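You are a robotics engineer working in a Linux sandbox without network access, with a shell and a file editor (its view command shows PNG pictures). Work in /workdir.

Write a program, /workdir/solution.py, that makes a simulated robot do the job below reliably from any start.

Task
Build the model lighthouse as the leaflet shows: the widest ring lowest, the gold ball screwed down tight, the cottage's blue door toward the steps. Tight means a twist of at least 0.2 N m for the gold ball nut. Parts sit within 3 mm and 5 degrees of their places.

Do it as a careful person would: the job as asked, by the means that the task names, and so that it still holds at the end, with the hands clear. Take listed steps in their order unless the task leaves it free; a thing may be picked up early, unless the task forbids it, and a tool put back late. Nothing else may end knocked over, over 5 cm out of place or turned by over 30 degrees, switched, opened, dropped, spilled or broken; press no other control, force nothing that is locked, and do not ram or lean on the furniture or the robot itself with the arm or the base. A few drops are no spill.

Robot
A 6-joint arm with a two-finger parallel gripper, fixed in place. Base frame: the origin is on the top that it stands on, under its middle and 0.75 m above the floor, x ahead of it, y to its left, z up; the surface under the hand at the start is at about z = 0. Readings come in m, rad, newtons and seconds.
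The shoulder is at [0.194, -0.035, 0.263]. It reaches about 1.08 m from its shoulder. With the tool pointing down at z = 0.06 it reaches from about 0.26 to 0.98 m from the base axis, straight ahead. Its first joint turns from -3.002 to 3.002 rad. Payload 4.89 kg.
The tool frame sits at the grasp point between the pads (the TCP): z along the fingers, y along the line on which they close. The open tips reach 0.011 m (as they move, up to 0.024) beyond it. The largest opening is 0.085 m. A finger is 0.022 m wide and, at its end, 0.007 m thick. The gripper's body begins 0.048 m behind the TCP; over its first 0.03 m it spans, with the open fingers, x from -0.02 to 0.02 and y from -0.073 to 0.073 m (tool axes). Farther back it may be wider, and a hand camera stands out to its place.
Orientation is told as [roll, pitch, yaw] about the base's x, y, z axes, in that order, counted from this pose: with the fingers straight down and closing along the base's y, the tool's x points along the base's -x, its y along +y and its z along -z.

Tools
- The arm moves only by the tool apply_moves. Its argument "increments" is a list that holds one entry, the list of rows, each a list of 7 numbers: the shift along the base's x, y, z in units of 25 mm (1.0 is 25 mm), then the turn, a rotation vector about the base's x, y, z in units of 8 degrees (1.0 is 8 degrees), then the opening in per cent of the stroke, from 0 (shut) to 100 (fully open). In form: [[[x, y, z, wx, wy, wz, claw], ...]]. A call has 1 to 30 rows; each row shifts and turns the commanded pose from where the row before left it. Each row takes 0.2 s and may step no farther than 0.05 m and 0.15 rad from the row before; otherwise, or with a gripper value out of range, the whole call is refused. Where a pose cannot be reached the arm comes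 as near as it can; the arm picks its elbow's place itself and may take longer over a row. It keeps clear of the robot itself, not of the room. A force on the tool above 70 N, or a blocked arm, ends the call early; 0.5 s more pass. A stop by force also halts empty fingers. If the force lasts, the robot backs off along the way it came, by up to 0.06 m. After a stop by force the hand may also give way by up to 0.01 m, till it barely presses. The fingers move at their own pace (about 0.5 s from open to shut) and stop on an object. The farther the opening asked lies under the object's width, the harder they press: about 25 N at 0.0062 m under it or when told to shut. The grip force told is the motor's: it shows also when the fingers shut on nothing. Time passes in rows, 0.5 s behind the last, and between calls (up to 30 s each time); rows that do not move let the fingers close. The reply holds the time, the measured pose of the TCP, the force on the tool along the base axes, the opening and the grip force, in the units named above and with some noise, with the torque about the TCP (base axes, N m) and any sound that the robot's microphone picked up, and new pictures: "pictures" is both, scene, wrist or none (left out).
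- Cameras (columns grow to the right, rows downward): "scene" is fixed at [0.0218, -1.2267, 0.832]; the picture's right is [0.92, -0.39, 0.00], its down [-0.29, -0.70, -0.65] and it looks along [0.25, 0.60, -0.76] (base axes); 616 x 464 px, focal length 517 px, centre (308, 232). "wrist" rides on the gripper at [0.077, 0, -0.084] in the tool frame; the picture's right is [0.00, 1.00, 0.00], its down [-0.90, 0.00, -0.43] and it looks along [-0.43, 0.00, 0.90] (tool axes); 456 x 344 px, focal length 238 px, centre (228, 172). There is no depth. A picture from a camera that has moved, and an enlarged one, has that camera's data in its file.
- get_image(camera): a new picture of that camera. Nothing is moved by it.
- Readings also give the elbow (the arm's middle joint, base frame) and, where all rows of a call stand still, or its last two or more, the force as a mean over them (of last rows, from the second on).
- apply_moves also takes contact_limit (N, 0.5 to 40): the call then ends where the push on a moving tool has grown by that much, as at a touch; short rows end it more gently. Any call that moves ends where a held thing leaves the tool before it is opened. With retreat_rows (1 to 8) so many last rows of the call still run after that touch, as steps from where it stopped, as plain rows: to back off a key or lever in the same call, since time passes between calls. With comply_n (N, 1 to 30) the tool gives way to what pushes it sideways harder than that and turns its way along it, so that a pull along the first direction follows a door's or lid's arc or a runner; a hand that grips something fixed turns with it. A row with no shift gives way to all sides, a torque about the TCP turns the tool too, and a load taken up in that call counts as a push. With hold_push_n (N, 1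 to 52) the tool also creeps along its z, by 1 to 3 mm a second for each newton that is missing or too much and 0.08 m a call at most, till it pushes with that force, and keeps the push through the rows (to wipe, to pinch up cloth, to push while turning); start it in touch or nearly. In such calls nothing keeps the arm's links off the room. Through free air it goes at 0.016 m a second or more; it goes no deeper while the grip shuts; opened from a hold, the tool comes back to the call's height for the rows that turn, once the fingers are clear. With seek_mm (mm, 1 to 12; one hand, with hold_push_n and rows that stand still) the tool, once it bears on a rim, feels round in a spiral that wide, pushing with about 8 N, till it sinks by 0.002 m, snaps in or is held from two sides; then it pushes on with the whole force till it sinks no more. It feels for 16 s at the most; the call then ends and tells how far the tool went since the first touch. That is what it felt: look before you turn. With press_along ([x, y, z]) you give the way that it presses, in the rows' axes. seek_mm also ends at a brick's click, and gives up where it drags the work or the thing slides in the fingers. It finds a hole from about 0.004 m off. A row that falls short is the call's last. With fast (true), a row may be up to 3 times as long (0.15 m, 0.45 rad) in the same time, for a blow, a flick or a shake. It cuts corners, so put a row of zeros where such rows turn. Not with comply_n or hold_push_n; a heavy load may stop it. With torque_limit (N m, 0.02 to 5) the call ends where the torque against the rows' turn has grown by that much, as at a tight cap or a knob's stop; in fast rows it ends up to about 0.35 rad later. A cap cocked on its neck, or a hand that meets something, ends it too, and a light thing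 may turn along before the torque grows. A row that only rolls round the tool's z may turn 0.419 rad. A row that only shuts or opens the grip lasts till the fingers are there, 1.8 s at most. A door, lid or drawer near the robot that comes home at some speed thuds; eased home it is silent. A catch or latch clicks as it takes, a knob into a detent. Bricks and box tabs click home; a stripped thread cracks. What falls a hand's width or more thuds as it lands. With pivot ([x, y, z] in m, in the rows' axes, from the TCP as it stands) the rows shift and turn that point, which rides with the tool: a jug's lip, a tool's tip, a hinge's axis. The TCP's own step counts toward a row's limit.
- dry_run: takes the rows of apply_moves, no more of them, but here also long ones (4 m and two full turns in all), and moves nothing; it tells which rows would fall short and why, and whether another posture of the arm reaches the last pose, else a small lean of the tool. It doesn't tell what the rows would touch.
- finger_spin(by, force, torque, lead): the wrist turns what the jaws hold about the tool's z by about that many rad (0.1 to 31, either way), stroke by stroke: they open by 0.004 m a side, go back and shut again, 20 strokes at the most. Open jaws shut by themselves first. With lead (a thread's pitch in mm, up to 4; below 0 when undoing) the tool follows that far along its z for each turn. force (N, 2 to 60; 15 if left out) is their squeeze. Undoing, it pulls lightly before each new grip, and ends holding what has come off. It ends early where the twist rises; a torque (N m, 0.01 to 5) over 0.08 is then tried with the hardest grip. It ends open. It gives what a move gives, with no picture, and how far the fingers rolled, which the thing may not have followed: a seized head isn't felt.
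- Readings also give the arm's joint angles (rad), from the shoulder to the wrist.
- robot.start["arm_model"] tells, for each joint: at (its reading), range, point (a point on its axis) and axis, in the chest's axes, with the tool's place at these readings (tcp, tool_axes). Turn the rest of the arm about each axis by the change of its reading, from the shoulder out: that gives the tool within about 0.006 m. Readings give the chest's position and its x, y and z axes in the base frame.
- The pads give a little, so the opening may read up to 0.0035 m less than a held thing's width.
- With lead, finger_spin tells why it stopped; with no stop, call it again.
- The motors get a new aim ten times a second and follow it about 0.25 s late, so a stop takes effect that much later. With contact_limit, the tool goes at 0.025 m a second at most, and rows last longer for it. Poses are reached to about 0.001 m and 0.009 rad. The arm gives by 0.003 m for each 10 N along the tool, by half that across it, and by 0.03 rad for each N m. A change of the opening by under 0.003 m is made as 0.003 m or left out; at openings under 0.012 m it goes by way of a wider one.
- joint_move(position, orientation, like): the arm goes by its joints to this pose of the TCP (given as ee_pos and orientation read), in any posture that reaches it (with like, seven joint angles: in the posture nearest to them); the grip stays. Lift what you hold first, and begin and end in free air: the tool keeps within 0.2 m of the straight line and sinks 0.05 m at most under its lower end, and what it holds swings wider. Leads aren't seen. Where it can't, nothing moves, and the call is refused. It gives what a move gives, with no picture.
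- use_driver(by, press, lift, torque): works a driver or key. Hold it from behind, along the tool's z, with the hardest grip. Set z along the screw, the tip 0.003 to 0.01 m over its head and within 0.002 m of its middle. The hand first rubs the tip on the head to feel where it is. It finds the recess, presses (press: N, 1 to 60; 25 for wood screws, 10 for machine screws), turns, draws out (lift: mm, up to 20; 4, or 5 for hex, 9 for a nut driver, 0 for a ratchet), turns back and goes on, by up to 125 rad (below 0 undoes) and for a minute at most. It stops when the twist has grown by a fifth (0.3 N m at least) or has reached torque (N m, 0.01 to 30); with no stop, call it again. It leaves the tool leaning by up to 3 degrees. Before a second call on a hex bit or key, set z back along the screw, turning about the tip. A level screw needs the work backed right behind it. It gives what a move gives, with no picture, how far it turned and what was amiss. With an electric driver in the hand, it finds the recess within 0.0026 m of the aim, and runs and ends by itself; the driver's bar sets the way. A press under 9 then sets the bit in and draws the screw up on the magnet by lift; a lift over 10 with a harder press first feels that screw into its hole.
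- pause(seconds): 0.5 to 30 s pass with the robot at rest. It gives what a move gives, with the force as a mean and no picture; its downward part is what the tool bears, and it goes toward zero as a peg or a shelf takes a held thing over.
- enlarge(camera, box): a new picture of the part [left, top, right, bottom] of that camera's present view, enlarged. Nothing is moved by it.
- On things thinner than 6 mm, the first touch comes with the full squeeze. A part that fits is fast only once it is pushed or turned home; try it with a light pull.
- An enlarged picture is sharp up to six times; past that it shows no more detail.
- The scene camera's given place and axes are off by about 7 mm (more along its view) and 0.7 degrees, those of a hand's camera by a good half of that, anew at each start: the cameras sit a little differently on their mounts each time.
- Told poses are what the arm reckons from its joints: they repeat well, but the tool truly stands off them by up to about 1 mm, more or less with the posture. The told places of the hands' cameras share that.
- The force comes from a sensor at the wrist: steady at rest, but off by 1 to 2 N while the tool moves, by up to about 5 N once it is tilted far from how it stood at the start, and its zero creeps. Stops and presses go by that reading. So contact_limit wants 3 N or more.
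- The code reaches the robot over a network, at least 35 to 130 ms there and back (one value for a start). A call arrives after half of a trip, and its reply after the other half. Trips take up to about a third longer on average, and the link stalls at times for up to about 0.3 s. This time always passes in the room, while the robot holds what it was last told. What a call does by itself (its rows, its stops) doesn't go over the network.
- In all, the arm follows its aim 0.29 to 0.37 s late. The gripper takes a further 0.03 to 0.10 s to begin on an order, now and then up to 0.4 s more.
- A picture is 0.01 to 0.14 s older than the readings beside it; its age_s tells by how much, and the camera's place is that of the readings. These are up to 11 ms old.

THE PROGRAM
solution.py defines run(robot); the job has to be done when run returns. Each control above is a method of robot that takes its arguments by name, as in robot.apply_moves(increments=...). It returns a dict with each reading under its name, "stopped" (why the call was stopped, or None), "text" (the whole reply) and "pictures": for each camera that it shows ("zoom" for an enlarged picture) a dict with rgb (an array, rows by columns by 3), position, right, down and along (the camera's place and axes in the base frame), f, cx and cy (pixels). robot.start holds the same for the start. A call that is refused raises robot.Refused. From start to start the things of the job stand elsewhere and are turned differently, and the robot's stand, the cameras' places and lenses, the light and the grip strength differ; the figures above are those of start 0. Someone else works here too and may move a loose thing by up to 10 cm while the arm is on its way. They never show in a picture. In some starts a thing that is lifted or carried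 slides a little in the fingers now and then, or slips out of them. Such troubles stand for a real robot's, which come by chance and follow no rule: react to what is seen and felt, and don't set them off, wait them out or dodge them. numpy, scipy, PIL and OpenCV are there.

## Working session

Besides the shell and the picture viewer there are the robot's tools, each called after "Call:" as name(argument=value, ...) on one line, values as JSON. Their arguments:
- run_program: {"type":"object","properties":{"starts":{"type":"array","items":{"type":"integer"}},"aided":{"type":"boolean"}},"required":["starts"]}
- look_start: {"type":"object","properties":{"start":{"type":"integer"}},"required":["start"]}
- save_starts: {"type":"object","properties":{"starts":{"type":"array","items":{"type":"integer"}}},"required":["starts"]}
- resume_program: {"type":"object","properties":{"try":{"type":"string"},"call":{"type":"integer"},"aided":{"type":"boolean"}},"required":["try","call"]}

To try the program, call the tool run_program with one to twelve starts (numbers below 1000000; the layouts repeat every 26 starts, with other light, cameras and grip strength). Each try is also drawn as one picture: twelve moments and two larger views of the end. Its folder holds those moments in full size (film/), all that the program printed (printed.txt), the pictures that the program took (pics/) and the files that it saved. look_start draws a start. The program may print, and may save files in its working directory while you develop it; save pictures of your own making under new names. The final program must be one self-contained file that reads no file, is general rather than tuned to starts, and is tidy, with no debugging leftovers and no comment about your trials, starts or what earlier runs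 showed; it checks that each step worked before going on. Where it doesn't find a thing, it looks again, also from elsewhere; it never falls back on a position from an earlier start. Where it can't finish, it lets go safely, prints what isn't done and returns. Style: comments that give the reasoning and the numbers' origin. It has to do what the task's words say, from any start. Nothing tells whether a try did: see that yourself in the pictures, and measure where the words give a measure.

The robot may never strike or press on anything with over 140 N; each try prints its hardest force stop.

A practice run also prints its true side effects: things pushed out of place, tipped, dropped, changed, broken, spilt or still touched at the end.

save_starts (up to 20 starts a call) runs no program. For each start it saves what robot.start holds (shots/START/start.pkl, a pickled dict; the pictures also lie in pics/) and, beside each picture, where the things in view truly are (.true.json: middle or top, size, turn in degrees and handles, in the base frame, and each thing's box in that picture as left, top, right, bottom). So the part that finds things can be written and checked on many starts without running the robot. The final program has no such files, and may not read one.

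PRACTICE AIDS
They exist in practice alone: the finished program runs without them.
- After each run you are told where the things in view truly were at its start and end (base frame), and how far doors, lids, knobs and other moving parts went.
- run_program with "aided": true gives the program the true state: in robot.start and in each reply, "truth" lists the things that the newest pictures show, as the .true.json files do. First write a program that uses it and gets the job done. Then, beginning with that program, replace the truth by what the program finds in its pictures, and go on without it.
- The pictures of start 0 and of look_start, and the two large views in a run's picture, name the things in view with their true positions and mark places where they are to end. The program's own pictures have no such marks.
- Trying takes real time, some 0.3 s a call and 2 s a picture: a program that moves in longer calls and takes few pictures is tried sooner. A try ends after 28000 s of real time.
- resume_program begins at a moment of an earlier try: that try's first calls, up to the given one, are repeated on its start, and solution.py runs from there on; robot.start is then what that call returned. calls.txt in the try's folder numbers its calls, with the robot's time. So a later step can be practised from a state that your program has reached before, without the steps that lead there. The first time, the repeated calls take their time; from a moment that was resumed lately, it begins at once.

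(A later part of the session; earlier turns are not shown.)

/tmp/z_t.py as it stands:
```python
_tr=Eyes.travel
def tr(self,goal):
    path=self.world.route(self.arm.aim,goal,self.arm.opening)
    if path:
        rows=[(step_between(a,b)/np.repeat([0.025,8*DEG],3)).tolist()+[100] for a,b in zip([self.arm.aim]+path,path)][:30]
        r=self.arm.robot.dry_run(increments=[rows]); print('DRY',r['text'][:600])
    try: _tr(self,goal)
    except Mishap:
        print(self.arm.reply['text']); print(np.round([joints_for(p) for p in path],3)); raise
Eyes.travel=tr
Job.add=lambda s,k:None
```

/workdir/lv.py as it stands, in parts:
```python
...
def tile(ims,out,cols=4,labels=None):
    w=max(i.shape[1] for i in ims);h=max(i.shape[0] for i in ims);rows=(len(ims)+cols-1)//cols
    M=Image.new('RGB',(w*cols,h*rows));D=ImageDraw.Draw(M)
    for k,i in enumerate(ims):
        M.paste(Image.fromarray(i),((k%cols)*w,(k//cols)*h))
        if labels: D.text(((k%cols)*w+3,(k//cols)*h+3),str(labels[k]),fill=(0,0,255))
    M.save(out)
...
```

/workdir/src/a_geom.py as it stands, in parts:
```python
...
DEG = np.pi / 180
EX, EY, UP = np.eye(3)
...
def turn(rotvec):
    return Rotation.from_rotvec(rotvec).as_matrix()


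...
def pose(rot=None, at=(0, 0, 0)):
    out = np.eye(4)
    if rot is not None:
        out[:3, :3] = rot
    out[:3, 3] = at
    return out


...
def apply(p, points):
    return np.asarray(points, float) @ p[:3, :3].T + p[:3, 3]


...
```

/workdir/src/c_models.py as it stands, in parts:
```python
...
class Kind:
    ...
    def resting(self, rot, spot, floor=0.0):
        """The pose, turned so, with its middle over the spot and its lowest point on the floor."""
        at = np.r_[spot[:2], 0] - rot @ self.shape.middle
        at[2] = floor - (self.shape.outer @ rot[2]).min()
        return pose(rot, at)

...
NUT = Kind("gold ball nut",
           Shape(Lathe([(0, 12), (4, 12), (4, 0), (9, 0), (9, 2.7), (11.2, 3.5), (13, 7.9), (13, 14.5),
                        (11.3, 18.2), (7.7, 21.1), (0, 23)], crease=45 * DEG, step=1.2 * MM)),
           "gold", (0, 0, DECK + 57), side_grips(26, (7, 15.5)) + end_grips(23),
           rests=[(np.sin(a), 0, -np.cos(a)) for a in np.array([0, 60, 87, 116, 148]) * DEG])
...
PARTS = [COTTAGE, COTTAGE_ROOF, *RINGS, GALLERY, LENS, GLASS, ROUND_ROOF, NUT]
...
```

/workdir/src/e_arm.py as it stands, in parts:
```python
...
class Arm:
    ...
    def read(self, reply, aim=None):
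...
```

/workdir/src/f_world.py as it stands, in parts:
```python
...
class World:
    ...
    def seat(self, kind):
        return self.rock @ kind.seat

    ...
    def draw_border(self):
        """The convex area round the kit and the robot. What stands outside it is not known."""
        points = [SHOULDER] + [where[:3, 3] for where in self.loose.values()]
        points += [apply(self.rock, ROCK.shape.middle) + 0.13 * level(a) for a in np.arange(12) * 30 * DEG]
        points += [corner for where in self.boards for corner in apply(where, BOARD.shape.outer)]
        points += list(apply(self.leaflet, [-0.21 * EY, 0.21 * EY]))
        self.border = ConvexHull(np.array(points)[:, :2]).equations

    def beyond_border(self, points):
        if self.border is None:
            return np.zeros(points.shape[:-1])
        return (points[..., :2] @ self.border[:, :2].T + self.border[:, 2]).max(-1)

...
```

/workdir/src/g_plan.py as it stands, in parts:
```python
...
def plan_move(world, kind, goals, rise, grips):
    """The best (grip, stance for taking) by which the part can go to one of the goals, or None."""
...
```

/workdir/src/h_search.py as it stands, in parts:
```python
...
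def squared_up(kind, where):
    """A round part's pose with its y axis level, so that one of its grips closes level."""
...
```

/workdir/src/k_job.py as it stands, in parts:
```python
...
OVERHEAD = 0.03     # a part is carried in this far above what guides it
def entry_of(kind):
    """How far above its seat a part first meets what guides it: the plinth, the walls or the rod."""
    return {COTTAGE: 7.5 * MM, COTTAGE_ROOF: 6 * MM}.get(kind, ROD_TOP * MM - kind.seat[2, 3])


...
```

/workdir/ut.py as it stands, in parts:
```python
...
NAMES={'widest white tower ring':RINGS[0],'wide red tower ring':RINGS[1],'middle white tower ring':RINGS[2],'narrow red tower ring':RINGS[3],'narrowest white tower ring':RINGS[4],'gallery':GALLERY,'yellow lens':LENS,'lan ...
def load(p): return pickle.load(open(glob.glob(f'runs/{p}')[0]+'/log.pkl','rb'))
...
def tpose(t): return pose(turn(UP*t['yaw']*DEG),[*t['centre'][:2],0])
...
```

```bash
cd /workdir && cat src/k_job.py src/y_dev.py src/z_aid.py src/z_t.py; cat ut.py t4.py load.py
```

```text
# ----------------------------------------------------------------------------
# The job
# ----------------------------------------------------------------------------

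def note(*words):
    print(*words)


def mm(v):
    return np.round(np.asarray(v) * 1e3, 1).tolist()


PLINTH_ALONE = Shape(PLINTH)
OVERHEAD = 0.03     # a part is carried in this far above what guides it


def entry_of(kind):
    """How far above its seat a part first meets what guides it: the plinth, the walls or the rod."""
    return {COTTAGE: 7.5 * MM, COTTAGE_ROOF: 6 * MM}.get(kind, ROD_TOP * MM - kind.seat[2, 3])


def middle_of(kind, where):
    return apply(where, kind.shape.middle)


class Job:
    def __init__(self, robot):
        self.robot = robot
        self.arm, self.world = Arm(robot), World()
        self.eyes = Eyes(self.arm, self.world)
        self.first_sight = None     # the held part as the camera saw it, and as it truly was, when gripped
        self.width = None

    # -- looking ---------------------------------------------------------------

    def calibrate(self):
        """Find how the hand's camera truly sits, from the rock seen with the hand turned five ways."""
        world, eyes = self.world, self.eyes
        middle, plinth, tip = apply(world.rock, np.array([(45, -15, 30), (*PLINTH_AT, 30), (0, 0, ROD_TOP - 8)]) * MM)
        outward = heading(middle - SHOULDER)
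        whole, close = [], []
        for turned, lean, distance in ((-120, 0, 0.36), (-60, 25, 0.22), (0, -15, 0.36), (60, 0, 0.22), (120, 15, 0.36)):
            rots = [pointing(outward + (turned + a) * DEG, (lean + b) * DEG) for a in (0, -20, 20) for b in (0, -10, 10)]
            eyes.stand_for(middle if distance > 0.3 else plinth, distance, 0.06, [ROCK], from_the_side([], 62 * DEG), rots)
            close.append(eyes.zoom(plinth, 0.08, [ROCK]))
            if distance > 0.3:
                whole.append(eyes.zoom(middle, 0.24, [ROCK]))
                close.append(eyes.zoom(tip, 0.06, [ROCK]))
        found = fit(ROCK.shape, world.rock, whole, 12 * MM, FLAT, 0.8 * MM, eyes.mount)
        found = fit(ROCK_MARKS, found.pose, close, 2.5 * MM, FLAT, mount=eyes.mount)
        note("calibrated", round(found.score, 2), mm(eyes.mount.error), mm(found.shifts))
        world.rock = found.pose

    def inspect(self, kind):
        """Look at a loose part from above and from the side. Returns the views."""
        world = self.world
        for attempt in range(3):
            if kind not in world.loose:
                self.search_for(kind)
            spot = middle_of(kind, world.loose[kind])
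            size = 2 * kind.shape.radius + 0.03
            views = [self.eyes.look(spot, size, [kind], from_above)]
            side = None
            if kind is COTTAGE:
                side = heading(world.loose[kind][:3, 1] * np.sign(world.loose[kind][:3, 1] @ (SHOULDER - spot)))
            views.append(self.eyes.look(spot, size, [kind], from_the_side([direction_of(views[0], spot)], azimuth=side)))
            found = find_pose(kind, spot, views, 15 * MM, world.floors(spot))
            note("inspect", kind, round(found.score, 2), mm(middle_of(kind, found.pose)), "tilt", round(angle(found.pose[:3, 2], UP) / DEG, 1), mm(found.shifts[0]))
            if found.score > 0.35:
                world.loose[kind] = squared_up(kind, found.pose)
                if kind is COTTAGE:
                    self.find_door(views)
                return views
            del world.loose[kind]
        raise Mishap(f"the {kind} is not found")

    def find_door(self, views):
        """Turn the cottage's pose so that its door is on the -y side."""
        where = self.world.loose[COTTAGE]
        grid = np.array(box(np.linspace(-2.5, 2.5, 4), (-19,), np.linspace(4, 12, 5))) * MM
        blues = []
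        for spin in HALF_ROUND:
            points, blue = apply(where @ spin, grid), []
            for view in views:
                if direction_of(view, points[0]) @ -(where @ spin)[:3, 1] > 0.3:
                    r, g, b = view.colours(view.project(points)).mean(0)
                    blue.append(float((b - r) / (b + r)))
            blues.append(max(blue, default=None))
        note("door", blues)
        door = [k for k in (0, 1) if blues[k] is not None and blues[k] > 0.2]
        back = [k for k in (0, 1) if blues[k] is not None and blues[k] <= 0.2]
        self.world.loose[COTTAGE] = where @ HALF_ROUND[door[0] if door else 1 - back[0]]

    def see_in_hand(self):
        """The held part's pose in the tool's frame, as one picture gives it."""
        kind, inside = self.world.held
        tool, where = self.arm.tool, self.arm.tool @ inside
        view = self.eyes.zoom(middle_of(kind, where), 2 * kind.shape.radius + 0.025, [kind])
        tilt = 1 * DEG if kind is NUT else 3 * DEG
        spread = np.array([3 * MM] * 3 + [tilt] * 3)
        found = fit(kind.shape, where, [view], 1.5 * MM, spread)
        if self.first_sight:
            # A slide goes down or out along the fingers, and may turn the part about the grip.
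            starts = [shifted(where, far * way) for far in (3 * MM, 6 * MM, 10 * MM) for way in (-UP, tool[:3, 2])]
            if found.score < 0.8 * self.first_sight[2]:
                pivot = middle_of(kind, where)
                starts += [pose(None, pivot) @ pose(turn(a * DEG * tool[:3, 1])) @ pose(None, -pivot) @ start
                           for a in (-10, 10) for start in (where, starts[0], starts[2])]
            for start in starts if found.score < 0.97 * self.first_sight[2] else []:
                other = fit(kind.shape, start, [view], 2.5 * MM, spread)
                if other.score > found.score + 0.02:
                    found = other
        return inverse(tool) @ found.pose, found.score

    def check_hold(self):
        """Make sure that the part is still held, and follow it if it has slid. Returns how far it slid."""
        kind, inside = self.world.held
        if self.arm.opening < self.arm.asked_opening + 1.5 * MM:
            self.world.held = None
            raise Mishap(f"the {kind} has slipped out")
        seen, score = self.see_in_hand()
        seen_first, true_first, first_score = self.first_sight
        # One picture tells depth only to a millimetre or two, so the change since the grip is used.
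        now = seen @ inverse(seen_first) @ true_first
        change = middle_of(kind, now) - middle_of(kind, inside)
        depth = unit(middle_of(kind, inside) - CAMERA_AT)
        across = change - (change @ depth) * depth
        turned = angle(now[:3, 2], inside[:3, 2])
        note("  hold", round(score, 2), mm(change), "across", mm(np.linalg.norm(across)), "turned", round(turned / DEG, 1), "opening", self.arm.opening)
        if np.linalg.norm(across) < 0.7 * MM and abs(change @ depth) < 2.5 * MM and turned < 2 * DEG:
            return 0.0
        self.world.held = (kind, now)
        return float(np.linalg.norm(change))

    # -- handling --------------------------------------------------------------

    def take(self, kind, grip, stance, views):
        arm, world = self.arm, self.world
        planned = world.loose[kind]
        arm.open_to(stance.opening)
        self.eyes.travel(shifted(stance.tool, LIFT * UP))
        spot = middle_of(kind, planned)
        view = self.eyes.zoom(spot, 2 * kind.shape.radius + 0.03, [kind])
        alone = fit(kind.shape, planned, [view], 1.5 * MM, np.array([0.7 * MM] * 3 + [0.5 * DEG] * 3))
        found = polish(kind, planned, views + [view], 1.0 * MM, world.floors(spot))
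        note("  before", round(alone.score, 2), round(alone.seen, 2), round(found.score, 2), mm(middle_of(kind, found.latest) - spot), round(gap(found.pose, planned)[1] / DEG, 1))
        if alone.score < 0.25 and alone.seen > 0.3:
            raise Mishap(f"the {kind} has moved")
        where = found.latest
        tool = shifted(stance.tool, middle_of(kind, where) - spot)
        if arm.line(shifted(tool, 12 * MM * UP), 0.08, rest=0) or arm.line(tool, contact_limit=6):
            note("  met", mm(arm.tool[:3, 3] - tool[:3, 3]), arm.reply["stopped"])
            if arm.tool[2, 3] > tool[2, 3] + 1.5 * MM:
                arm.line(shifted(tool, LIFT * UP))
                raise Mishap(f"the fingers met something beside the {kind}")
        arm.open_to(grip.width - 10 * MM)
        note("  shut", arm.opening, round(grip.width, 4), arm.reply["grip_force"], arm.reply["ft_force"], mm(arm.tool[:3, 3] - tool[:3, 3]))
        if abs(arm.opening - grip.width + 1.5 * MM) > 3 * MM:
            arm.open_to(stance.opening)
            arm.line(shifted(tool, LIFT * UP))
            raise Mishap(f"the fingers missed the {kind}")
        inside = inverse(arm.tool) @ where
        inside[1, 3] -= middle_of(kind, inside)[1]      # the fingers centre it
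        world.held, self.width, self.first_sight = (kind, inside), arm.opening, None
        del world.loose[kind]
        seen, score = self.see_in_hand()
        change = middle_of(kind, seen) - middle_of(kind, inside)
        depth = unit(middle_of(kind, inside) - CAMERA_AT)
        note("  first", round(score, 2), mm(change), "depth", mm(change @ depth), np.round(step_between(inside, seen)[3:] / DEG, 1))
        true = shifted(seen, -np.clip(change @ depth, -3 * MM, 3 * MM) * depth)
        if gap(seen, inside)[1] < 3 * DEG:
            true = shifted(inside, middle_of(kind, true) - middle_of(kind, inside))
        world.held, self.first_sight = (kind, true), (seen, true, score)
        arm.line(shifted(arm.aim, LIFT * UP))
        self.check_hold()

    def stance_for(self, goals, rise):
        kind, inside = self.world.held
        stance = best_stance(self.world, goals @ inverse(inside), self.width, rise, self.world.hulls(), leaving=True)
        if stance.tool is None:
            raise Mishap(f"the {kind} cannot be put down as it is held")
        return stance

    def sight(self, shape, where, size, rot, subjects):
        """Fit the shape in a view from each side, with the hand turned as it will be for the work."""
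        point = apply(where, shape.middle)
        views = [self.eyes.look(point, size, subjects, along(side * rot[:, 1]), 0.16, [rot]) for side in (-1, 1)]
        found = fit(shape, where, views, 4 * MM, np.array([0.004, 0.004, 0.001, 1e-4, 1e-4, 0.05]))
        note("  sight", round(found.score, 2), round(found.seen, 2), mm(apply(found.pose, shape.middle) - point), round(gap(found.pose, where)[1] / DEG, 2), mm(found.shifts[0]))
        if found.score < 0.4:
            raise Mishap("the rock is not where it was")
        return found.pose

    def let_go(self, opening):
        arm = self.arm
        arm.open_to(opening)
        self.world.held = None
        arm.line(shifted(arm.aim, -BACK_OFF * arm.aim[:3, 2]))

    def lower(self, kind, seat_height):
        """Lower the held part to its seat, feeling round wherever it catches. Returns what is left to go."""
        arm = self.arm

        def left():
            return (arm.tool @ self.world.held[1])[2, 3] - seat_height

        idle = 0
        while idle < 3:
            before = left()
            stopped = arm.line(shifted(arm.aim, -(left() + 2 * MM) * UP), contact_limit=5)
            note("  down", bool(stopped), "left", mm(left()), mm(arm.tool[:2, 3] - self.where_to[:2, 3]), arm.reply["ft_force"], arm.opening)
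            if left() < 2 * MM:
                break
            stopped = arm.feel_down(3 + idle)
            note("  seek", (stopped or "")[18:70], "left", mm(left()), mm(arm.tool[:2, 3] - self.where_to[:2, 3]), arm.reply["ft_force"], arm.opening, arm.reply["time"])
            idle = idle + 1 if before - left() < 3 * MM else 0
        return left()

    def fit_on(self, kind):
        arm, world = self.arm, self.world
        entry = entry_of(kind)
        stance = self.stance_for(world.seat(kind) @ kind.alike, entry + OVERHEAD)
        spin = inverse(world.seat(kind)) @ stance.tool @ world.held[1]
        rot = stance.tool[:3, :3]
        if kind is COTTAGE:
            seat = self.sight(PLINTH_ALONE, world.rock, 0.08, rot, [ROCK]) @ kind.seat
        elif kind is COTTAGE_ROOF:
            seat = self.sight(COTTAGE.shape, world.seat(COTTAGE), 0.09, rot, [COTTAGE]) @ inverse(COTTAGE.seat) @ kind.seat
        else:
            seat = self.sight(ROD_END, world.rock, 0.05, rot, [ROCK]) @ kind.seat
        seat = seat @ spin
        self.eyes.travel(shifted(seat @ inverse(world.held[1]), (entry + OVERHEAD) * UP))
        self.check_hold()
        for _ in range(3):
            self.where_to = seat @ inverse(world.held[1])
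            arm.line(shifted(self.where_to, (entry + 7 * MM) * UP))
            if not self.check_hold():
                break
        if kind is NUT:
            arm.line(shifted(self.where_to, 2 * MM * UP), contact_limit=4)
            note("  down", mm(arm.tool[:3, 3] - self.where_to[:3, 3]))
            self.screw()
        else:
            self.lower(kind, seat[2, 3])
        self.let_go(stance.opening)
        world.built.append(kind)
        view = self.eyes.zoom(middle_of(kind, seat), 2 * kind.shape.radius + 0.03, [kind])
        found = fit(kind.shape, seat, [view], 2 * MM, np.array([1 * MM] * 2 + [3 * MM] + [2 * DEG] * 3))
        note("  seated", round(found.score, 2), round(found.seen, 2), mm(found.pose[:3, 3] - seat[:3, 3]), round(gap(found.pose, seat)[1] / DEG, 1))

    def screw(self):
        for _ in range(5):
            reply = self.robot.finger_spin(by=31, force=20, torque=0.35, lead=1.25)
            self.arm.read(reply)
            note("  spin", mm(self.arm.tool[:3, 3] - self.where_to[:3, 3]), reply["text"].split("\n")[-3:], reply["time"])
            if reply["stopped"]:
                break

    def restage(self, kind, views):
        """Set the part down on a bare spot, in a way from which it can go to its seat."""
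        world = self.world
        where = world.loose[kind]
        lying = -where[2, :3] if angle(where[:3, 2], UP) > 40 * DEG else -UP
        for spot in free_spots(world, where[:3, 3])[:1]:
            rests = [kind.rests[0]] + [r for r in kind.rests if abs(r[2]) < 0.5 and lying[2] > 0.5] + [
                kind.rests[np.argmax(kind.rests[:, 2] * lying[2] + np.hypot(*kind.rests[:, :2].T) * np.hypot(*lying[:2]))]]
            for rest in rests:
                goals = resting_poses(kind, rest, spot)
                plan = plan_move(world, kind, goals, LIFT, kind.grips)
                if plan:
                    g = plan[0]
                    note("restage", kind, mm(spot), rest, "lean", round(np.arctan2(-g.tool[2, 0], -g.tool[2, 2]) / DEG), "tip", mm(apply(g.tool, [0, 0, fingertip(g.width)])), "flaw", round(g.flaw, 2), round(plan[1].cost, 2))
                    self.take(kind, *plan, views)
                    stance = self.stance_for(goals, LIFT)
                    self.eyes.travel(shifted(stance.tool, LIFT * UP))
                    self.check_hold()
                    self.arm.line(shifted(stance.tool, 10 * MM * UP), rest=0)
                    self.arm.line(shifted(stance.tool, -3 * MM * UP), contact_limit=3)
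                    note("  set down", mm(self.arm.tool[:3, 3] - stance.tool[:3, 3]), self.arm.reply["ft_force"])
                    world.loose[kind] = stance.tool @ world.held[1]
                    self.let_go(stance.opening)
                    return
        raise Mishap(f"there is no way to grip the {kind}")

    def fetch(self, kind):
        world = self.world
        for _ in range(4):
            views = self.inspect(kind)
            grips = [g for g in kind.grips if kind is not NUT or g.tool[2, 2] < -0.999]
            plan = plan_move(world, kind, world.seat(kind) @ kind.alike, entry_of(kind) + OVERHEAD, grips)
            if plan:
                g = plan[0]
                note("plan", kind, "lean", round(np.arctan2(-g.tool[2, 0], -g.tool[2, 2]) / DEG), "tip", mm(apply(g.tool, [0, 0, fingertip(g.width)])), "flaw", round(g.flaw, 2), round(plan[1].cost, 2))
                return self.take(kind, *plan, views)
            self.restage(kind, views)
        raise Mishap(f"the {kind} could not be brought into reach")

    def add(self, kind):
        for _ in range(4):
            try:
                if not self.world.held:
                    self.fetch(kind)
                return self.fit_on(kind)
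            except Mishap as mishap:
                note("MISHAP", mishap, "call", self.robot.n)
                if self.world.held and self.arm.opening < self.arm.asked_opening + 1.5 * MM:
                    self.world.held = None
                if "left the tool" in str(mishap):
                    self.world.held = None
                if "moved" in str(mishap):
                    del self.world.loose[kind]
        raise Mishap(f"the {kind} could not be fitted")

    def build(self):
        self.survey()
        self.calibrate()
        for kind in PARTS:
            self.add(kind)
        self.eyes.travel(self.world.raised(self.arm.aim, 0.33))


def run(robot):
    Job(robot).build()


# ---- development hooks (not part of the final program) ----
import pickle, traceback, sys
NAMES={'widest white tower ring':RINGS[0],'wide red tower ring':RINGS[1],'middle white tower ring':RINGS[2],'narrow red tower ring':RINGS[3],'narrowest white tower ring':RINGS[4],'gallery':GALLERY,'yellow lens':LENS,'lantern glass':GLASS,'round red roof':ROUND_ROOF,'white cottage':COTTAGE,'cottage roof':COTTAGE_ROOF,'gold ball nut':NUT}
LOG=[]; CALLS=[]; TRUTH={}; JOB=[]
class Spy:
    def __init__(s,robot):
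        s.r=robot; s.start=robot.start; s.Refused=robot.Refused; s.n=0; s.see(robot.start)
    def see(s,r):
        for t in r.get('truth') or []:
            o=TRUTH.get(t['name']); k=NAMES.get(t['name'])
            if o and np.linalg.norm(np.subtract(o['centre'],t['centre']))>0.003 and not(k and JOB and (k in JOB[0].world.built or (JOB[0].world.held and JOB[0].world.held[0] is k))):
                print('   #%d TRUTH moved'%s.n,t['name'],o['centre'],'->',t['centre'],'yaw',o.get('yaw'),t.get('yaw'),'tilt',t.get('tilt'))
            TRUTH[t['name']]=t
    def __getattr__(s,name):
        def call(**kw):
            r=getattr(s.r,name)(**kw); s.see(r); s.n+=1
            CALLS.append((s.n,name,kw,{k:v for k,v in r.items() if k not in('pictures','truth')}))
            if r.get('stopped') and not any(w in r['stopped'] for w in('as much as was asked','sank','twist')): print('   #%d'%s.n,r['stopped'])
            if 'heard' in r['text']: print('   #%d'%s.n,[l for l in r['text'].split('\n') if 'heard' in l])
            for cam,p in (r.get('pictures') or {}).items():
                J=JOB[0]; W=J.world; f=sys._getframe(1); st=[]
                while f and len(st)<5: st.append(f.f_code.co_name); f=f.f_back
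                import cv2
                LOG.append(dict(n=s.n,cam=kw.get('camera'),zoom=cam=='zoom',stack=st,pic={**p,'rgb':cv2.imencode('.png',np.asarray(p['rgb']))[1]},tool=J.arm.tool.copy(),opening=J.arm.opening,mount=J.eyes.mount.error.copy(),truth=r.get('truth'),
                    rock=W.rock,loose={k.name:v.copy() for k,v in W.loose.items()},built=[k.name for k in W.built],held=W.held and (W.held[0].name,W.held[1].copy()),boards=list(W.boards),leaflet=W.leaflet,kind=CUR[0]))
            return r
        return call
CUR=[None]
_add=Job.add
def add(self,kind):
    CUR[0]=kind.name; print('==',kind,'call',self.robot.n,'t',self.arm.reply['time']); return _add(self,kind)
Job.add=add
_run=run
def run(robot):
    spy=Spy(robot); init=Job.__init__
    def init2(self,r): JOB[:]=[self]; init(self,r)
    Job.__init__=init2
    try: _run(spy)
    except Exception: print(traceback.format_exc())
    finally:
        Job.__init__=init
        pickle.dump(dict(log=LOG,calls=CALLS,start=robot.start),open('log.pkl','wb')); print('END call',spy.n,'t',JOB[0].arm.reply['time'])

def tpose(t): return pose(turn(UP*t['yaw']*DEG),[*t['centre'][:2],0])
def from_truth(self,kinds):
    W=self.world
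    for n,k in NAMES.items():
        if k in kinds and n in TRUTH:
            t=TRUTH[n]; W.loose[k]=k.resting(turn(UP*t['yaw']*DEG),np.array(t['centre']),0.008 if t['tilt']<40 else 0)
def aided_survey(self):
    W=self.world
    sc=View(self.robot.start['pictures']['scene'],Mount()); mid=sc.on_level(sc.centre,0)
    print('aim',mid, TRUTH['grey model rock']['centre'])
    W.rock=tpose(TRUTH['grey model rock'])@pose(None,[-0.044,0.0176,0])
    out=unit((mid-SHOULDER)*[1,1,0]); side=np.cross(UP,out); dist=np.linalg.norm((mid-SHOULDER)[:2])
    self.eyes.travel(W.raised(self.arm.aim,0.45))
    self.robot.get_image(camera='scene')
    for dr,ds in ((-0.25,0),(-0.02,-0.15),(-0.02,0.15),(0.18,0)):
        p=mid+dr*out+ds*side
        rot=pointing(heading(out),-10*DEG if dr<0.1 else 10*DEG)
        T=W.raised(pose(rot,p+0.40*UP-rot@[0.077,0,0]-(0.12*out if dr>0.1 else 0)),0.4)
        self.eyes.travel(T); self.eyes.whole()
        for b in ((0,0,228,172),(228,0,456,172),(114,120,342,292)): self.robot.enlarge(camera='wrist',box=list(b))
    self.robot.get_image(camera='scene')
    from_truth(self,PARTS)
    W.boards=[tpose(t) for n,t in TRUTH.items() if 'board' in n]
    t=TRUTH['lighthouse leaflet']; print(t); c=np.array(t['centre'])
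    best=max((pose(turn(UP*(t['yaw']*DEG+a*np.pi/2)),[*c[:2],0]) for a in range(4)),key=lambda P:P[:3,0]@(c-W.rock[:3,3])*(1 if abs(P[:3,1]@unit(W.boards[0][:3,3]-W.boards[1][:3,3]))>0.7 else 0))
    W.leaflet=best@pose(None,[-0.0965,0,0]); print('leaflet',W.leaflet[:3,3],heading(W.leaflet[:3,0])/DEG,len(W.loose),len(W.boards))
    L=W.leaflet
    def strange(p):
        q=apply(inverse(L),p)
        return np.minimum.reduce([0.21-q[:,0],np.maximum(np.hypot(q[:,0]-0.012,q[:,1]-0.856)-0.15,q[:,2]-0.42),np.maximum(np.hypot(q[:,0]-0.085,q[:,1]-0.265)-0.06,q[:,2]-0.06),np.maximum(-q[:,1]-0.23,q[:,2]*0-1)*0+np.maximum(q[:,1]+0.25,p[:,2]-0.01)])
    W.strange=strange
Job.survey=aided_survey
def search_for(self,kind):
    self.eyes.travel(self.world.raised(self.arm.aim,0.4)); self.robot.get_image(camera='scene'); self.eyes.whole(); self.arm.open_to(0.085); from_truth(self,[kind])
Job.search_for=search_for
def unwind(self):
    q=joints_for(self.arm.tool)
    if q[0]<JOINT_LOW[0]+0.02:
        q[0]=JOINT_LOW[0]+0.02; self.arm.follow(joint_path(self.arm.aim,skeleton(q)[0]))
def build(self):
    W=self.world; E=self.eyes; unwind(self)
    sc=View(self.robot.start['pictures']['scene'],Mount()); mid=sc.on_level(sc.centre,0)
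    out=unit((mid-SHOULDER)*[1,1,0])
    E.travel(W.raised(self.arm.aim,0.42))
    def survey():
        for d,s in ((-0.2,1),(0.08,1),(0.08,-1),(-0.2,-1)):
            rot=pointing(heading(out)+s*np.pi/2)
            E.travel(W.raised(pose(rot,mid+d*out+0.5*UP-rot@CAMERA_AT),0.4)); E.whole()
    survey()
    self.robot.get_image(camera='scene')
    W.rock=tpose(TRUTH['grey model rock'])@pose(None,[-0.044,0.0176,0])
    from_truth(self,PARTS)
    W.boards=[tpose(t) for n,t in TRUTH.items() if 'board' in n]
    if 'lighthouse leaflet' not in TRUTH:
        h=TRUTH['mosquito mat heater']; TRUTH['lighthouse leaflet']=dict(yaw=h['yaw'],centre=np.array(h['centre'])+turn(UP*(h['yaw']+90)*DEG)@[0.012,-0.265,0])
    t=TRUTH['lighthouse leaflet']; c=np.array(t['centre'])
    W.leaflet=pose(turn(UP*(t['yaw']+90)*DEG),[*c[:2],0])@pose(None,[-0.0965,0,0]); W.draw_border()
    self.calibrate()
    pickle.dump(dict(TRUTH),open("truth.pkl","wb"))
    def scan(b):
        E.stand_for(b[:3,3],0.33,0.2,PARTS,from_above); v=E.whole(PARTS)
        for k,p in W.loose.items():
            if np.linalg.norm(p[:2,3]-b[:2,3])<0.26: CUR[0]=k.name; E.zoom(middle_of(k,p),0.11,PARTS)
    for b in W.boards: scan(b)
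    def inspect(kind):
        spot = middle_of(kind, W.loose[kind]); CUR[0]=kind.name
        size = 2 * kind.shape.radius + 0.03
        views = [self.eyes.look(spot, size, [kind], from_above)]
        views.append(self.eyes.look(spot, size, [kind], from_the_side([direction_of(views[0], spot)])))
        if kind is NUT: self.eyes.look(spot, size, [kind], from_the_side([direction_of(v, spot) for v in views]))
    for n,k in NAMES.items():
        if k in (NUT,LENS,GLASS) or TRUTH[n]['tilt']>4:
            try: inspect(k)
            except Mishap as m: print(k,m)
Job.build=build
note=lambda *a:None
exec(open('load.py').read())
np.set_printoptions(precision=3,suppress=True,linewidth=170)
K={k.name:k for k in PARTS}
NAMES={'widest white tower ring':RINGS[0],'wide red tower ring':RINGS[1],'middle white tower ring':RINGS[2],'narrow red tower ring':RINGS[3],'narrowest white tower ring':RINGS[4],'gallery':GALLERY,'yellow lens':LENS,'lantern glass':GLASS,'round red roof':ROUND_ROOF,'white cottage':COTTAGE,'cottage roof':COTTAGE_ROOF,'gold ball nut':NUT}
def load(p): return pickle.load(open(glob.glob(f'runs/{p}')[0]+'/log.pkl','rb'))
def world_of(e):
    W=World(); W.rock=e['rock']; W.boards=e['boards']; W.leaflet=e['leaflet']; W.loose={K[n]:p for n,p in e['loose'].items()}; W.built=[K[n] for n in e['built']]
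    W.held=e['held'] and (K[e['held'][0]],e['held'][1])
    if W.rock is not None and W.leaflet is not None: W.draw_border()
    return W
def view_of(e,mount=None,subjects=None):
    m=Mount(); m.error=e['mount'].copy() if mount is None else mount
    sc=[h.at(e['tool']).grown(0.7*MM) for h in hand(e['opening']).hulls[:-2]] if e['cam']!='scene' else []
    if subjects is not None: sc+=[h.grown(-MM) for h in world_of(e).hulls(without=[BOARD,LEAFLET,*subjects])]
    return View({**e['pic'],'rgb':cv2.imdecode(e['pic']['rgb'],1)},m,sc)
def tpose(t): return pose(turn(UP*t['yaw']*DEG),[*t['centre'][:2],0])
def truth_of(s):
    T={}
    for f in glob.glob(f'shots/{s%26}/pics/*.true.json'):
        j=json.load(open(f))
        for t in (j if isinstance(j,list) else j['things']): T[t['name']]=t
    return T
class A: pass
def fake_eyes(L,e,W):
    arm=A(); arm.aim=arm.tool=e['tool']; arm.opening=e['opening']; arm.robot=A(); arm.robot.start=L['start']
    def follow(path): arm.aim=arm.tool=path[-1]; arm.path=path
    arm.follow=follow
    return Eyes(arm,W)
def draw(v,shape,where,col=(0,255,0),im=None):
    im=v.rgb.clip(0,255).astype(np.uint8).copy() if im is None else im
    p,_=shape.edges(apply(inverse(where),v.eye[:3,3]))
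    for x,y in v.project(apply(where,p)):
        if 0<=x<im.shape[1]-1 and 0<=y<im.shape[0]-1: im[int(round(y)),int(round(x))]=col
    return im
exec(open('ut.py').read())
def true_world(s):
    T=truth_of(s); W=World()
    W.rock=tpose(T['grey model rock'])@pose(None,[-0.044,0.0176,0])
    W.boards=[tpose(t) for n,t in T.items() if 'board' in n]
    t=T['lighthouse leaflet']; W.leaflet=pose(turn(UP*(t['yaw']+90)*DEG),[*t['centre'][:2],0])@pose(None,[-0.0965,0,0])
    for n,k in NAMES.items():
        if n in T:
            t=T[n]; rot=turn(UP*t['yaw']*DEG)
            if t['tilt']>60: rot=rot@turn(EY*np.pi/2)
            W.loose[k]=k.resting(rot,np.array(t['centre']),0.008 if t['centre'][2]>k.height/2+0.003 and t['tilt']<60 else 0)
    W.draw_border(); return W,T
if __name__=='__main__':
  for s in range(26):
    W,T=true_world(s); fan=apply(W.leaflet,[0.012,0.856,0]); t=time.time(); out=[]
    head=(s,len(W.boards),len(W.loose),round(W.beyond_border(fan)-0.134,3))
    for k in PARTS:
        if k in W.loose:
            W.loose[k]=squared_up(k,W.loose[k])
            grips=[g for g in k.grips if k is not NUT or g.tool[2,2]<-0.999]
            p=plan_move(W,k,W.seat(k)@k.alike,entry_of(k)+OVERHEAD,grips)
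            out.append('--' if p is None else '%d'%round(np.arctan2(-p[0].tool[2,0],-p[0].tool[2,2])/DEG))
            del W.loose[k]
        W.built.append(k)
    print(head,' '.join(out),round(time.time()-t,1),flush=True)
import glob,pickle,time,sys,json
for _f in sorted(glob.glob('/workdir/src/[a-w]_*.py')): exec(compile(open(_f).read(),_f,'exec'))
from lv import tile
```

View /workdir/start0/pics/000_scene.png

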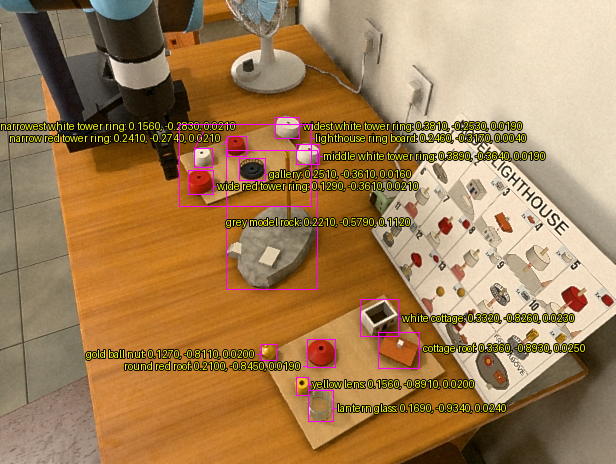

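```bash
cd /workdir && cat lv.py && cat > u1.py <<'EOF'
exec(open('ut.py').read())
ims=[];lab=[]
for p in ['015_start52','015_start57','016_start72']:
    L=load(p)
    for e in L['log']:
        if 'survey' in e['stack']: ims.append(cv2.imdecode(e['pic']['rgb'],1)); lab.append(p[-2:]+' #%d'%e['n'])
tile(ims,'v/a.png',4,lab)
T=pickle.load(open('runs/015_start52/truth.pkl','rb'))
for n,t in T.items(): print(n,{k:v for k,v in t.items() if k not in('name','box')})
EOF
python3 u1.py
```

```text
import pickle,sys,numpy as np
from PIL import Image,ImageDraw
def tile(ims,out,cols=4,labels=None):
    w=max(i.shape[1] for i in ims);h=max(i.shape[0] for i in ims);rows=(len(ims)+cols-1)//cols
    M=Image.new('RGB',(w*cols,h*rows));D=ImageDraw.Draw(M)
    for k,i in enumerate(ims):
        M.paste(Image.fromarray(i),((k%cols)*w,(k//cols)*h))
        if labels: D.text(((k%cols)*w+3,(k//cols)*h+3),str(labels[k]),fill=(0,0,255))
    M.save(out)
if __name__=='__main__':
    L=pickle.load(open(sys.argv[1]+'/log.pkl','rb'))
    idx=eval(sys.argv[2]); idx=[i for i in idx if i<len(L)]
    tile([L[i]['pic']['rgb'] for i in idx],sys.argv[3],int(sys.argv[4]),[f"{i} {L[i]['tag']}" for i in idx]); print(len(L))
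grey model rock {'centre': [0.221, -0.579, 0.112], 'size': [0.221, 0.15, 0.223], 'yaw': -135.0, 'tilt': 0, 'foot_top_z': [0.0, 0.223]}
widest white tower ring {'centre': [0.381, -0.253, 0.019], 'size': [0.06, 0.06, 0.026], 'yaw': 5.0, 'tilt': 12, 'foot_top_z': [0.0, 0.038]}
wide red tower ring {'centre': [0.129, -0.361, 0.021], 'size': [0.055, 0.055, 0.026], 'yaw': 100.0, 'tilt': 0, 'foot_top_z': [0.008, 0.034]}
middle white tower ring {'centre': [0.389, -0.364, 0.019], 'size': [0.051, 0.051, 0.026], 'yaw': 175.0, 'tilt': 16, 'foot_top_z': [-0.001, 0.04]}
narrow red tower ring {'centre': [0.241, -0.274, 0.021], 'size': [0.046, 0.046, 0.026], 'yaw': -83.0, 'tilt': 0, 'foot_top_z': [0.008, 0.034]}
narrowest white tower ring {'centre': [0.156, -0.283, 0.021], 'size': [0.042, 0.042, 0.026], 'yaw': -83.0, 'tilt': 0, 'foot_top_z': [0.008, 0.034]}
gallery {'centre': [0.251, -0.361, 0.016], 'size': [0.058, 0.058, 0.016], 'yaw': -83.0, 'tilt': 0, 'foot_top_z': [0.008, 0.024]}
yellow lens {'centre': [0.156, -0.891, 0.02], 'size': [0.02, 0.02, 0.024], 'yaw': 176.0, 'tilt': 0, 'foot_top_z': [0.008, 0.032]}
lantern glass {'centre': [0.169, -0.934, 0.024], 'size': [0.038, 0.038, 0.032], 'yaw': -83.0, 'tilt': 0, 'foot_top_z': [0.008, 0.04]}
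round red roof {'centre': [0.21, -0.845, 0.019], 'size': [0.048, 0.048, 0.021], 'yaw': -136.0, 'tilt': 0, 'foot_top_z': [0.008, 0.029]}
white cottage {'centre': [0.332, -0.826, 0.023], 'size': [0.052, 0.038, 0.03], 'yaw': 7.0, 'tilt': 0, 'foot_top_z': [0.008, 0.038]}
cottage roof {'centre': [0.336, -0.893, 0.025], 'size': [0.058, 0.044, 0.033], 'yaw': 130.0, 'tilt': 0, 'foot_top_z': [0.008, 0.041]}
gold ball nut {'centre': [0.127, -0.811, 0.02], 'size': [0.026, 0.026, 0.023], 'yaw': -145.0, 'tilt': 0, 'foot_top_z': [0.008, 0.031]}
desk fan plug {'centre': [0.638, -0.17, 0.15], 'size': [0.036, 0.04, 0.043], 'yaw': -90.0, 'tilt': 90, 'foot_top_z': [0.13, 0.17]}
mosquito mat heater plug {'centre': [0.638, -0.4, 0.15], 'size': [0.036, 0.04, 0.043], 'yaw': -90.0, 'tilt': 90, 'foot_top_z': [0.13, 0.17]}
desk fan cord {'centre': [0.592, -0.097, 0.024], 'corners': [[0.527, 0.046, 0.012], [0.527, 0.046, 0.012], [0.622, -0.178, 0.036], [0.626, -0.174, 0.071]], 'top_z': 0.12}
desk fan {'centre': [0.435, 0.021, 0.2], 'size': [0.268, 0.22, 0.399], 'yaw': -75.0, 'tilt': 0, 'foot_top_z': [0.0, 0.399], 'handles': [[0.43, 0.02, 0.138]]}
lighthouse ring board {'centre': [0.246, -0.317, 0.004], 'size': [0.18, 0.26, 0.008], 'yaw': -83.0, 'tilt': 0, 'foot_top_z': [0.0, 0.008]}
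lighthouse leaflet {'centre': [0.52, -0.835, 0.133], 'size': [0.42, 0.193, 0.265], 'yaw': -90.0, 'tilt': 0, 'foot_top_z': [0.0, 0.265]}
mosquito heater switch {'centre': [0.46, -0.56, 0.025], 'handles': [[0.456, -0.56, 0.016]], 'moves': 'turns', 'axis': [0.0, -1.0, 0.0], 'pivot': [0.461, -0.56, 0.025], 'now': -7.0, 'shut_open': [-7.0, 7.0]}
mosquito mat heater {'centre': [0.508, -0.57, 0.028], 'size': [0.08, 0.085, 0.055], 'yaw': -90.0, 'tilt': 0, 'foot_top_z': [0.0, 0.055]}
lighthouse parts board {'centre': [0.253, -0.883, 0.004], 'size': [0.18, 0.26, 0.008], 'yaw': -83.0, 'tilt': 0, 'foot_top_z': [0.0, 0.008]}
mosquito mat heater cord {'centre': [0.596, -0.45, 0.027], 'corners': [[0.624, -0.393, 0.029], [0.552, -0.57, 0.007], [0.552, -0.57, 0.007], [0.627, -0.395, 0.057]], 'top_z': 0.12}
```

View /workdir/v/a.png

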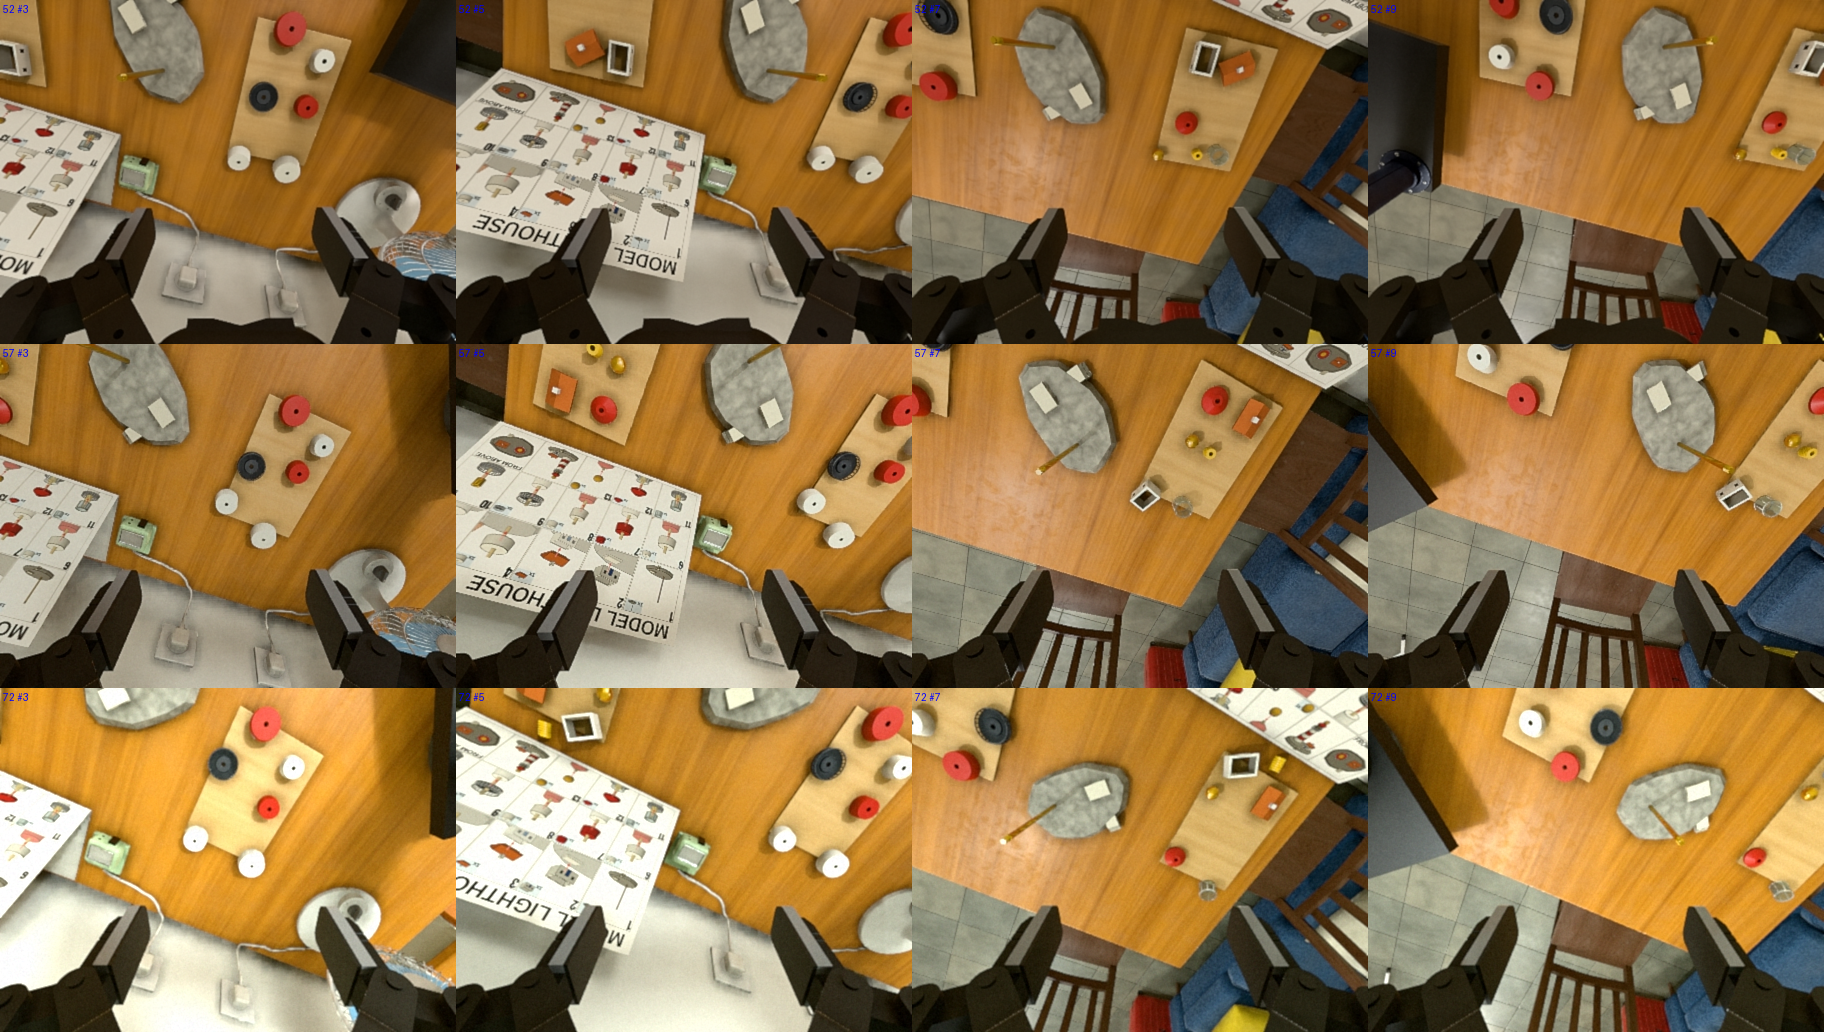

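```bash
cd /workdir && cat >> ut.py <<'EOF'
DATA=sorted(p[5:] for p in glob.glob('runs/01[56]_start*'))
def truth_in(p): return pickle.load(open(f'runs/{p}/truth.pkl','rb'))
def true_leaflet(T):
    t=T['lighthouse leaflet']; return pose(turn(UP*(t['yaw']+90)*DEG),[*t['centre'][:2],0])@pose(None,[-0.0965,0,0])
def true_rock(T): return tpose(T['grey model rock'])@pose(None,[-0.044,0.0176,0])
def true_boards(T): return [tpose(t)@pose(turn(UP*np.pi/2*(t['size'][0]<0.2))) for n,t in T.items() if 'board' in n]
EOF
cat > t4.py <<'EOF'
exec(open('ut.py').read())
def true_world(T):
    W=World()
    W.rock=true_rock(T); W.boards=true_boards(T); W.leaflet=true_leaflet(T)
    for n,k in NAMES.items():
        if n in T:
            t=T[n]; rot=turn(UP*t['yaw']*DEG)
            if t['tilt']>55: rot=rot@turn(EY*np.pi/2)
            W.loose[k]=k.resting(rot,np.array(t['centre']),0.008 if t['centre'][2]>k.height/2+0.003 else 0)
    W.draw_border(); return W
if __name__=='__main__':
  for p in DATA:
    T=truth_in(p); W=true_world(T); fan=apply(W.leaflet,[0.012,0.856,0]); t=time.time(); out=[]
    head=(int(p[-2:])%26,len(W.loose),round(float(W.beyond_border(fan))-0.134,3))
    for k in PARTS:
        if k in W.loose:
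            W.loose[k]=squared_up(k,W.loose[k])
            grips=[g for g in k.grips if k is not NUT or g.tool[2,2]<-0.999]
            p=plan_move(W,k,W.seat(k)@k.alike,entry_of(k)+OVERHEAD,grips)
            out.append('--' if p is None else '%d'%round(np.arctan2(-p[0].tool[2,0],-p[0].tool[2,2])/DEG))
            del W.loose[k]
        W.built.append(k)
    print(head,' '.join(out),round(time.time()-t,1),[(NAMES[n].name[:9],T[n]['tilt']) for n in NAMES if T[n]['tilt']>20],{tuple(t['size']) for n,t in T.items() if 'board' in n},flush=True)
EOF
python3 t4.py
```

```text
(0, 12, 0.098) 0 15 -50 35 35 -25 -25 15 0 15 0 0 15.0 [] {(0.18, 0.26, 0.008)}
(1, 12, 0.097) 0 -- -50 35 35 -25 -25 15 15 15 0 -- 16.9 [('gold ball', 85)] {(0.18, 0.26, 0.008)}
(2, 12, 0.116) 15 0 35 -50 35 -25 -25 15 0 15 0 0 11.2 [] {(0.18, 0.26, 0.008)}Traceback (most recent call last):
  File "/workdir/t4.py", line 13, in <module>
    T=truth_in(p); W=true_world(T); fan=apply(W.leaflet,[0.012,0.856,0]); t=time.time(); out=[]
  File "<string>", line 36, in truth_in
FileNotFoundError: [Errno 2] No such file or directory: 'runs/015_start55/truth.pkl'
```

```bash
cd /workdir && sed -i "s#^DATA=.*#DATA=sorted((p[5:-10] for p in glob.glob('runs/01[56]_start*/truth.pkl')),key=lambda p:int(p[-2:]))#" ut.py && timeout 570 python3 t4.py
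```

```text
(0, 12, 0.098) 0 15 -50 35 35 -25 -25 15 0 15 0 0 13.3 [] {(0.18, 0.26, 0.008)}
(1, 12, 0.097) 0 -- -50 35 35 -25 -25 15 15 15 0 -- 15.4 [('gold ball', 85)] {(0.18, 0.26, 0.008)}
(2, 12, 0.116) 15 0 35 -50 35 -25 -25 15 0 15 0 0 11.8 [] {(0.18, 0.26, 0.008)}
(3, 12, 0.113) 0 15 35 -50 35 -25 -25 15 -- 0 0 -- 14.0 [('lens', 90)] {(0.18, 0.26, 0.008)}
(4, 12, 0.121) 0 15 -50 -50 35 -25 -25 15 0 0 0 -- 11.1 [('gold ball', 85)] {(0.18, 0.26, 0.008)}
(5, 12, 0.106) 0 15 35 -50 35 -25 -25 15 0 0 0 0 14.3 [] {(0.18, 0.26, 0.008)}
(6, 12, 0.116) 0 15 35 -50 35 -25 -25 15 0 15 0 0 11.1 [] {(0.18, 0.26, 0.008)}
(7, 12, 0.115) 0 15 -50 -50 35 -25 -25 15 -- 0 0 -- 15.4 [('lens', 90)] {(0.18, 0.26, 0.008)}
(8, 12, 0.089) 0 15 35 35 35 -25 -25 15 0 0 15 0 11.8 [] {(0.18, 0.26, 0.008)}
(9, 12, 0.111) 0 15 35 35 35 -25 -25 15 0 15 0 0 11.5 [] {(0.18, 0.26, 0.008)}
(10, 12, 0.136) 0 15 35 -50 35 -25 -25 15 0 0 0 -- 10.4 [('narrowest', 21)] {(0.18, 0.26, 0.008)}
(11, 12, 0.111) -15 25 35 35 35 -25 -25 15 0 15 50 -- 17.7 [('gold ball', 85)] {(0.18, 0.26, 0.008)}
(12, 12, 0.092) 0 -- -50 35 35 -25 -25 15 -- 15 25 0 16.4 [('narrowest', 22), ('lens', 90)] {(0.18, 0.26, 0.008)}
(13, 12, 0.151) 0 25 35 35 35 -25 -25 15 0 0 0 0 10.6 [] {(0.18, 0.26, 0.008)}
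(14, 12, 0.14) 0 15 -50 -50 35 -25 -25 15 0 0 0 0 11.4 [] {(0.18, 0.26, 0.008)}
(15, 12, 0.11) 0 15 35 35 35 -25 -25 15 15 15 0 0 15.8 [] {(0.18, 0.26, 0.008)}
(17, 12, 0.113) 0 15 -50 -50 35 -25 -25 15 -- 15 0 -- 13.1 [('narrowest', 23), ('lens', 90)] {(0.18, 0.26, 0.008)}
(18, 12, 0.115) 0 15 -50 -50 35 -25 -25 -35 0 0 0 -- 9.1 [] {(0.18, 0.26, 0.008)}
(19, 12, 0.113) 0 15 -50 -50 35 -25 -25 15 0 0 0 0 11.3 [] {(0.18, 0.26, 0.008)}
(20, 12, 0.127) 0 25 35 35 35 -25 -25 15 -- 15 0 0 15.0 [('lens', 90)] {(0.18, 0.26, 0.008)}
(21, 12, 0.108) 0 -- 35 35 35 -25 -25 15 15 25 0 0 15.3 [('cottage r', 30)] {(0.18, 0.26, 0.008)}
(22, 12, 0.138) 0 15 35 35 35 -25 -25 15 -- 0 0 -- 14.4 [('lens', 90)] {(0.18, 0.26, 0.008)}
(24, 12, 0.134) 0 15 -50 -50 35 -25 -25 15 0 0 0 -- 10.3 [('gold ball', 116)] {(0.18, 0.26, 0.008)}
```

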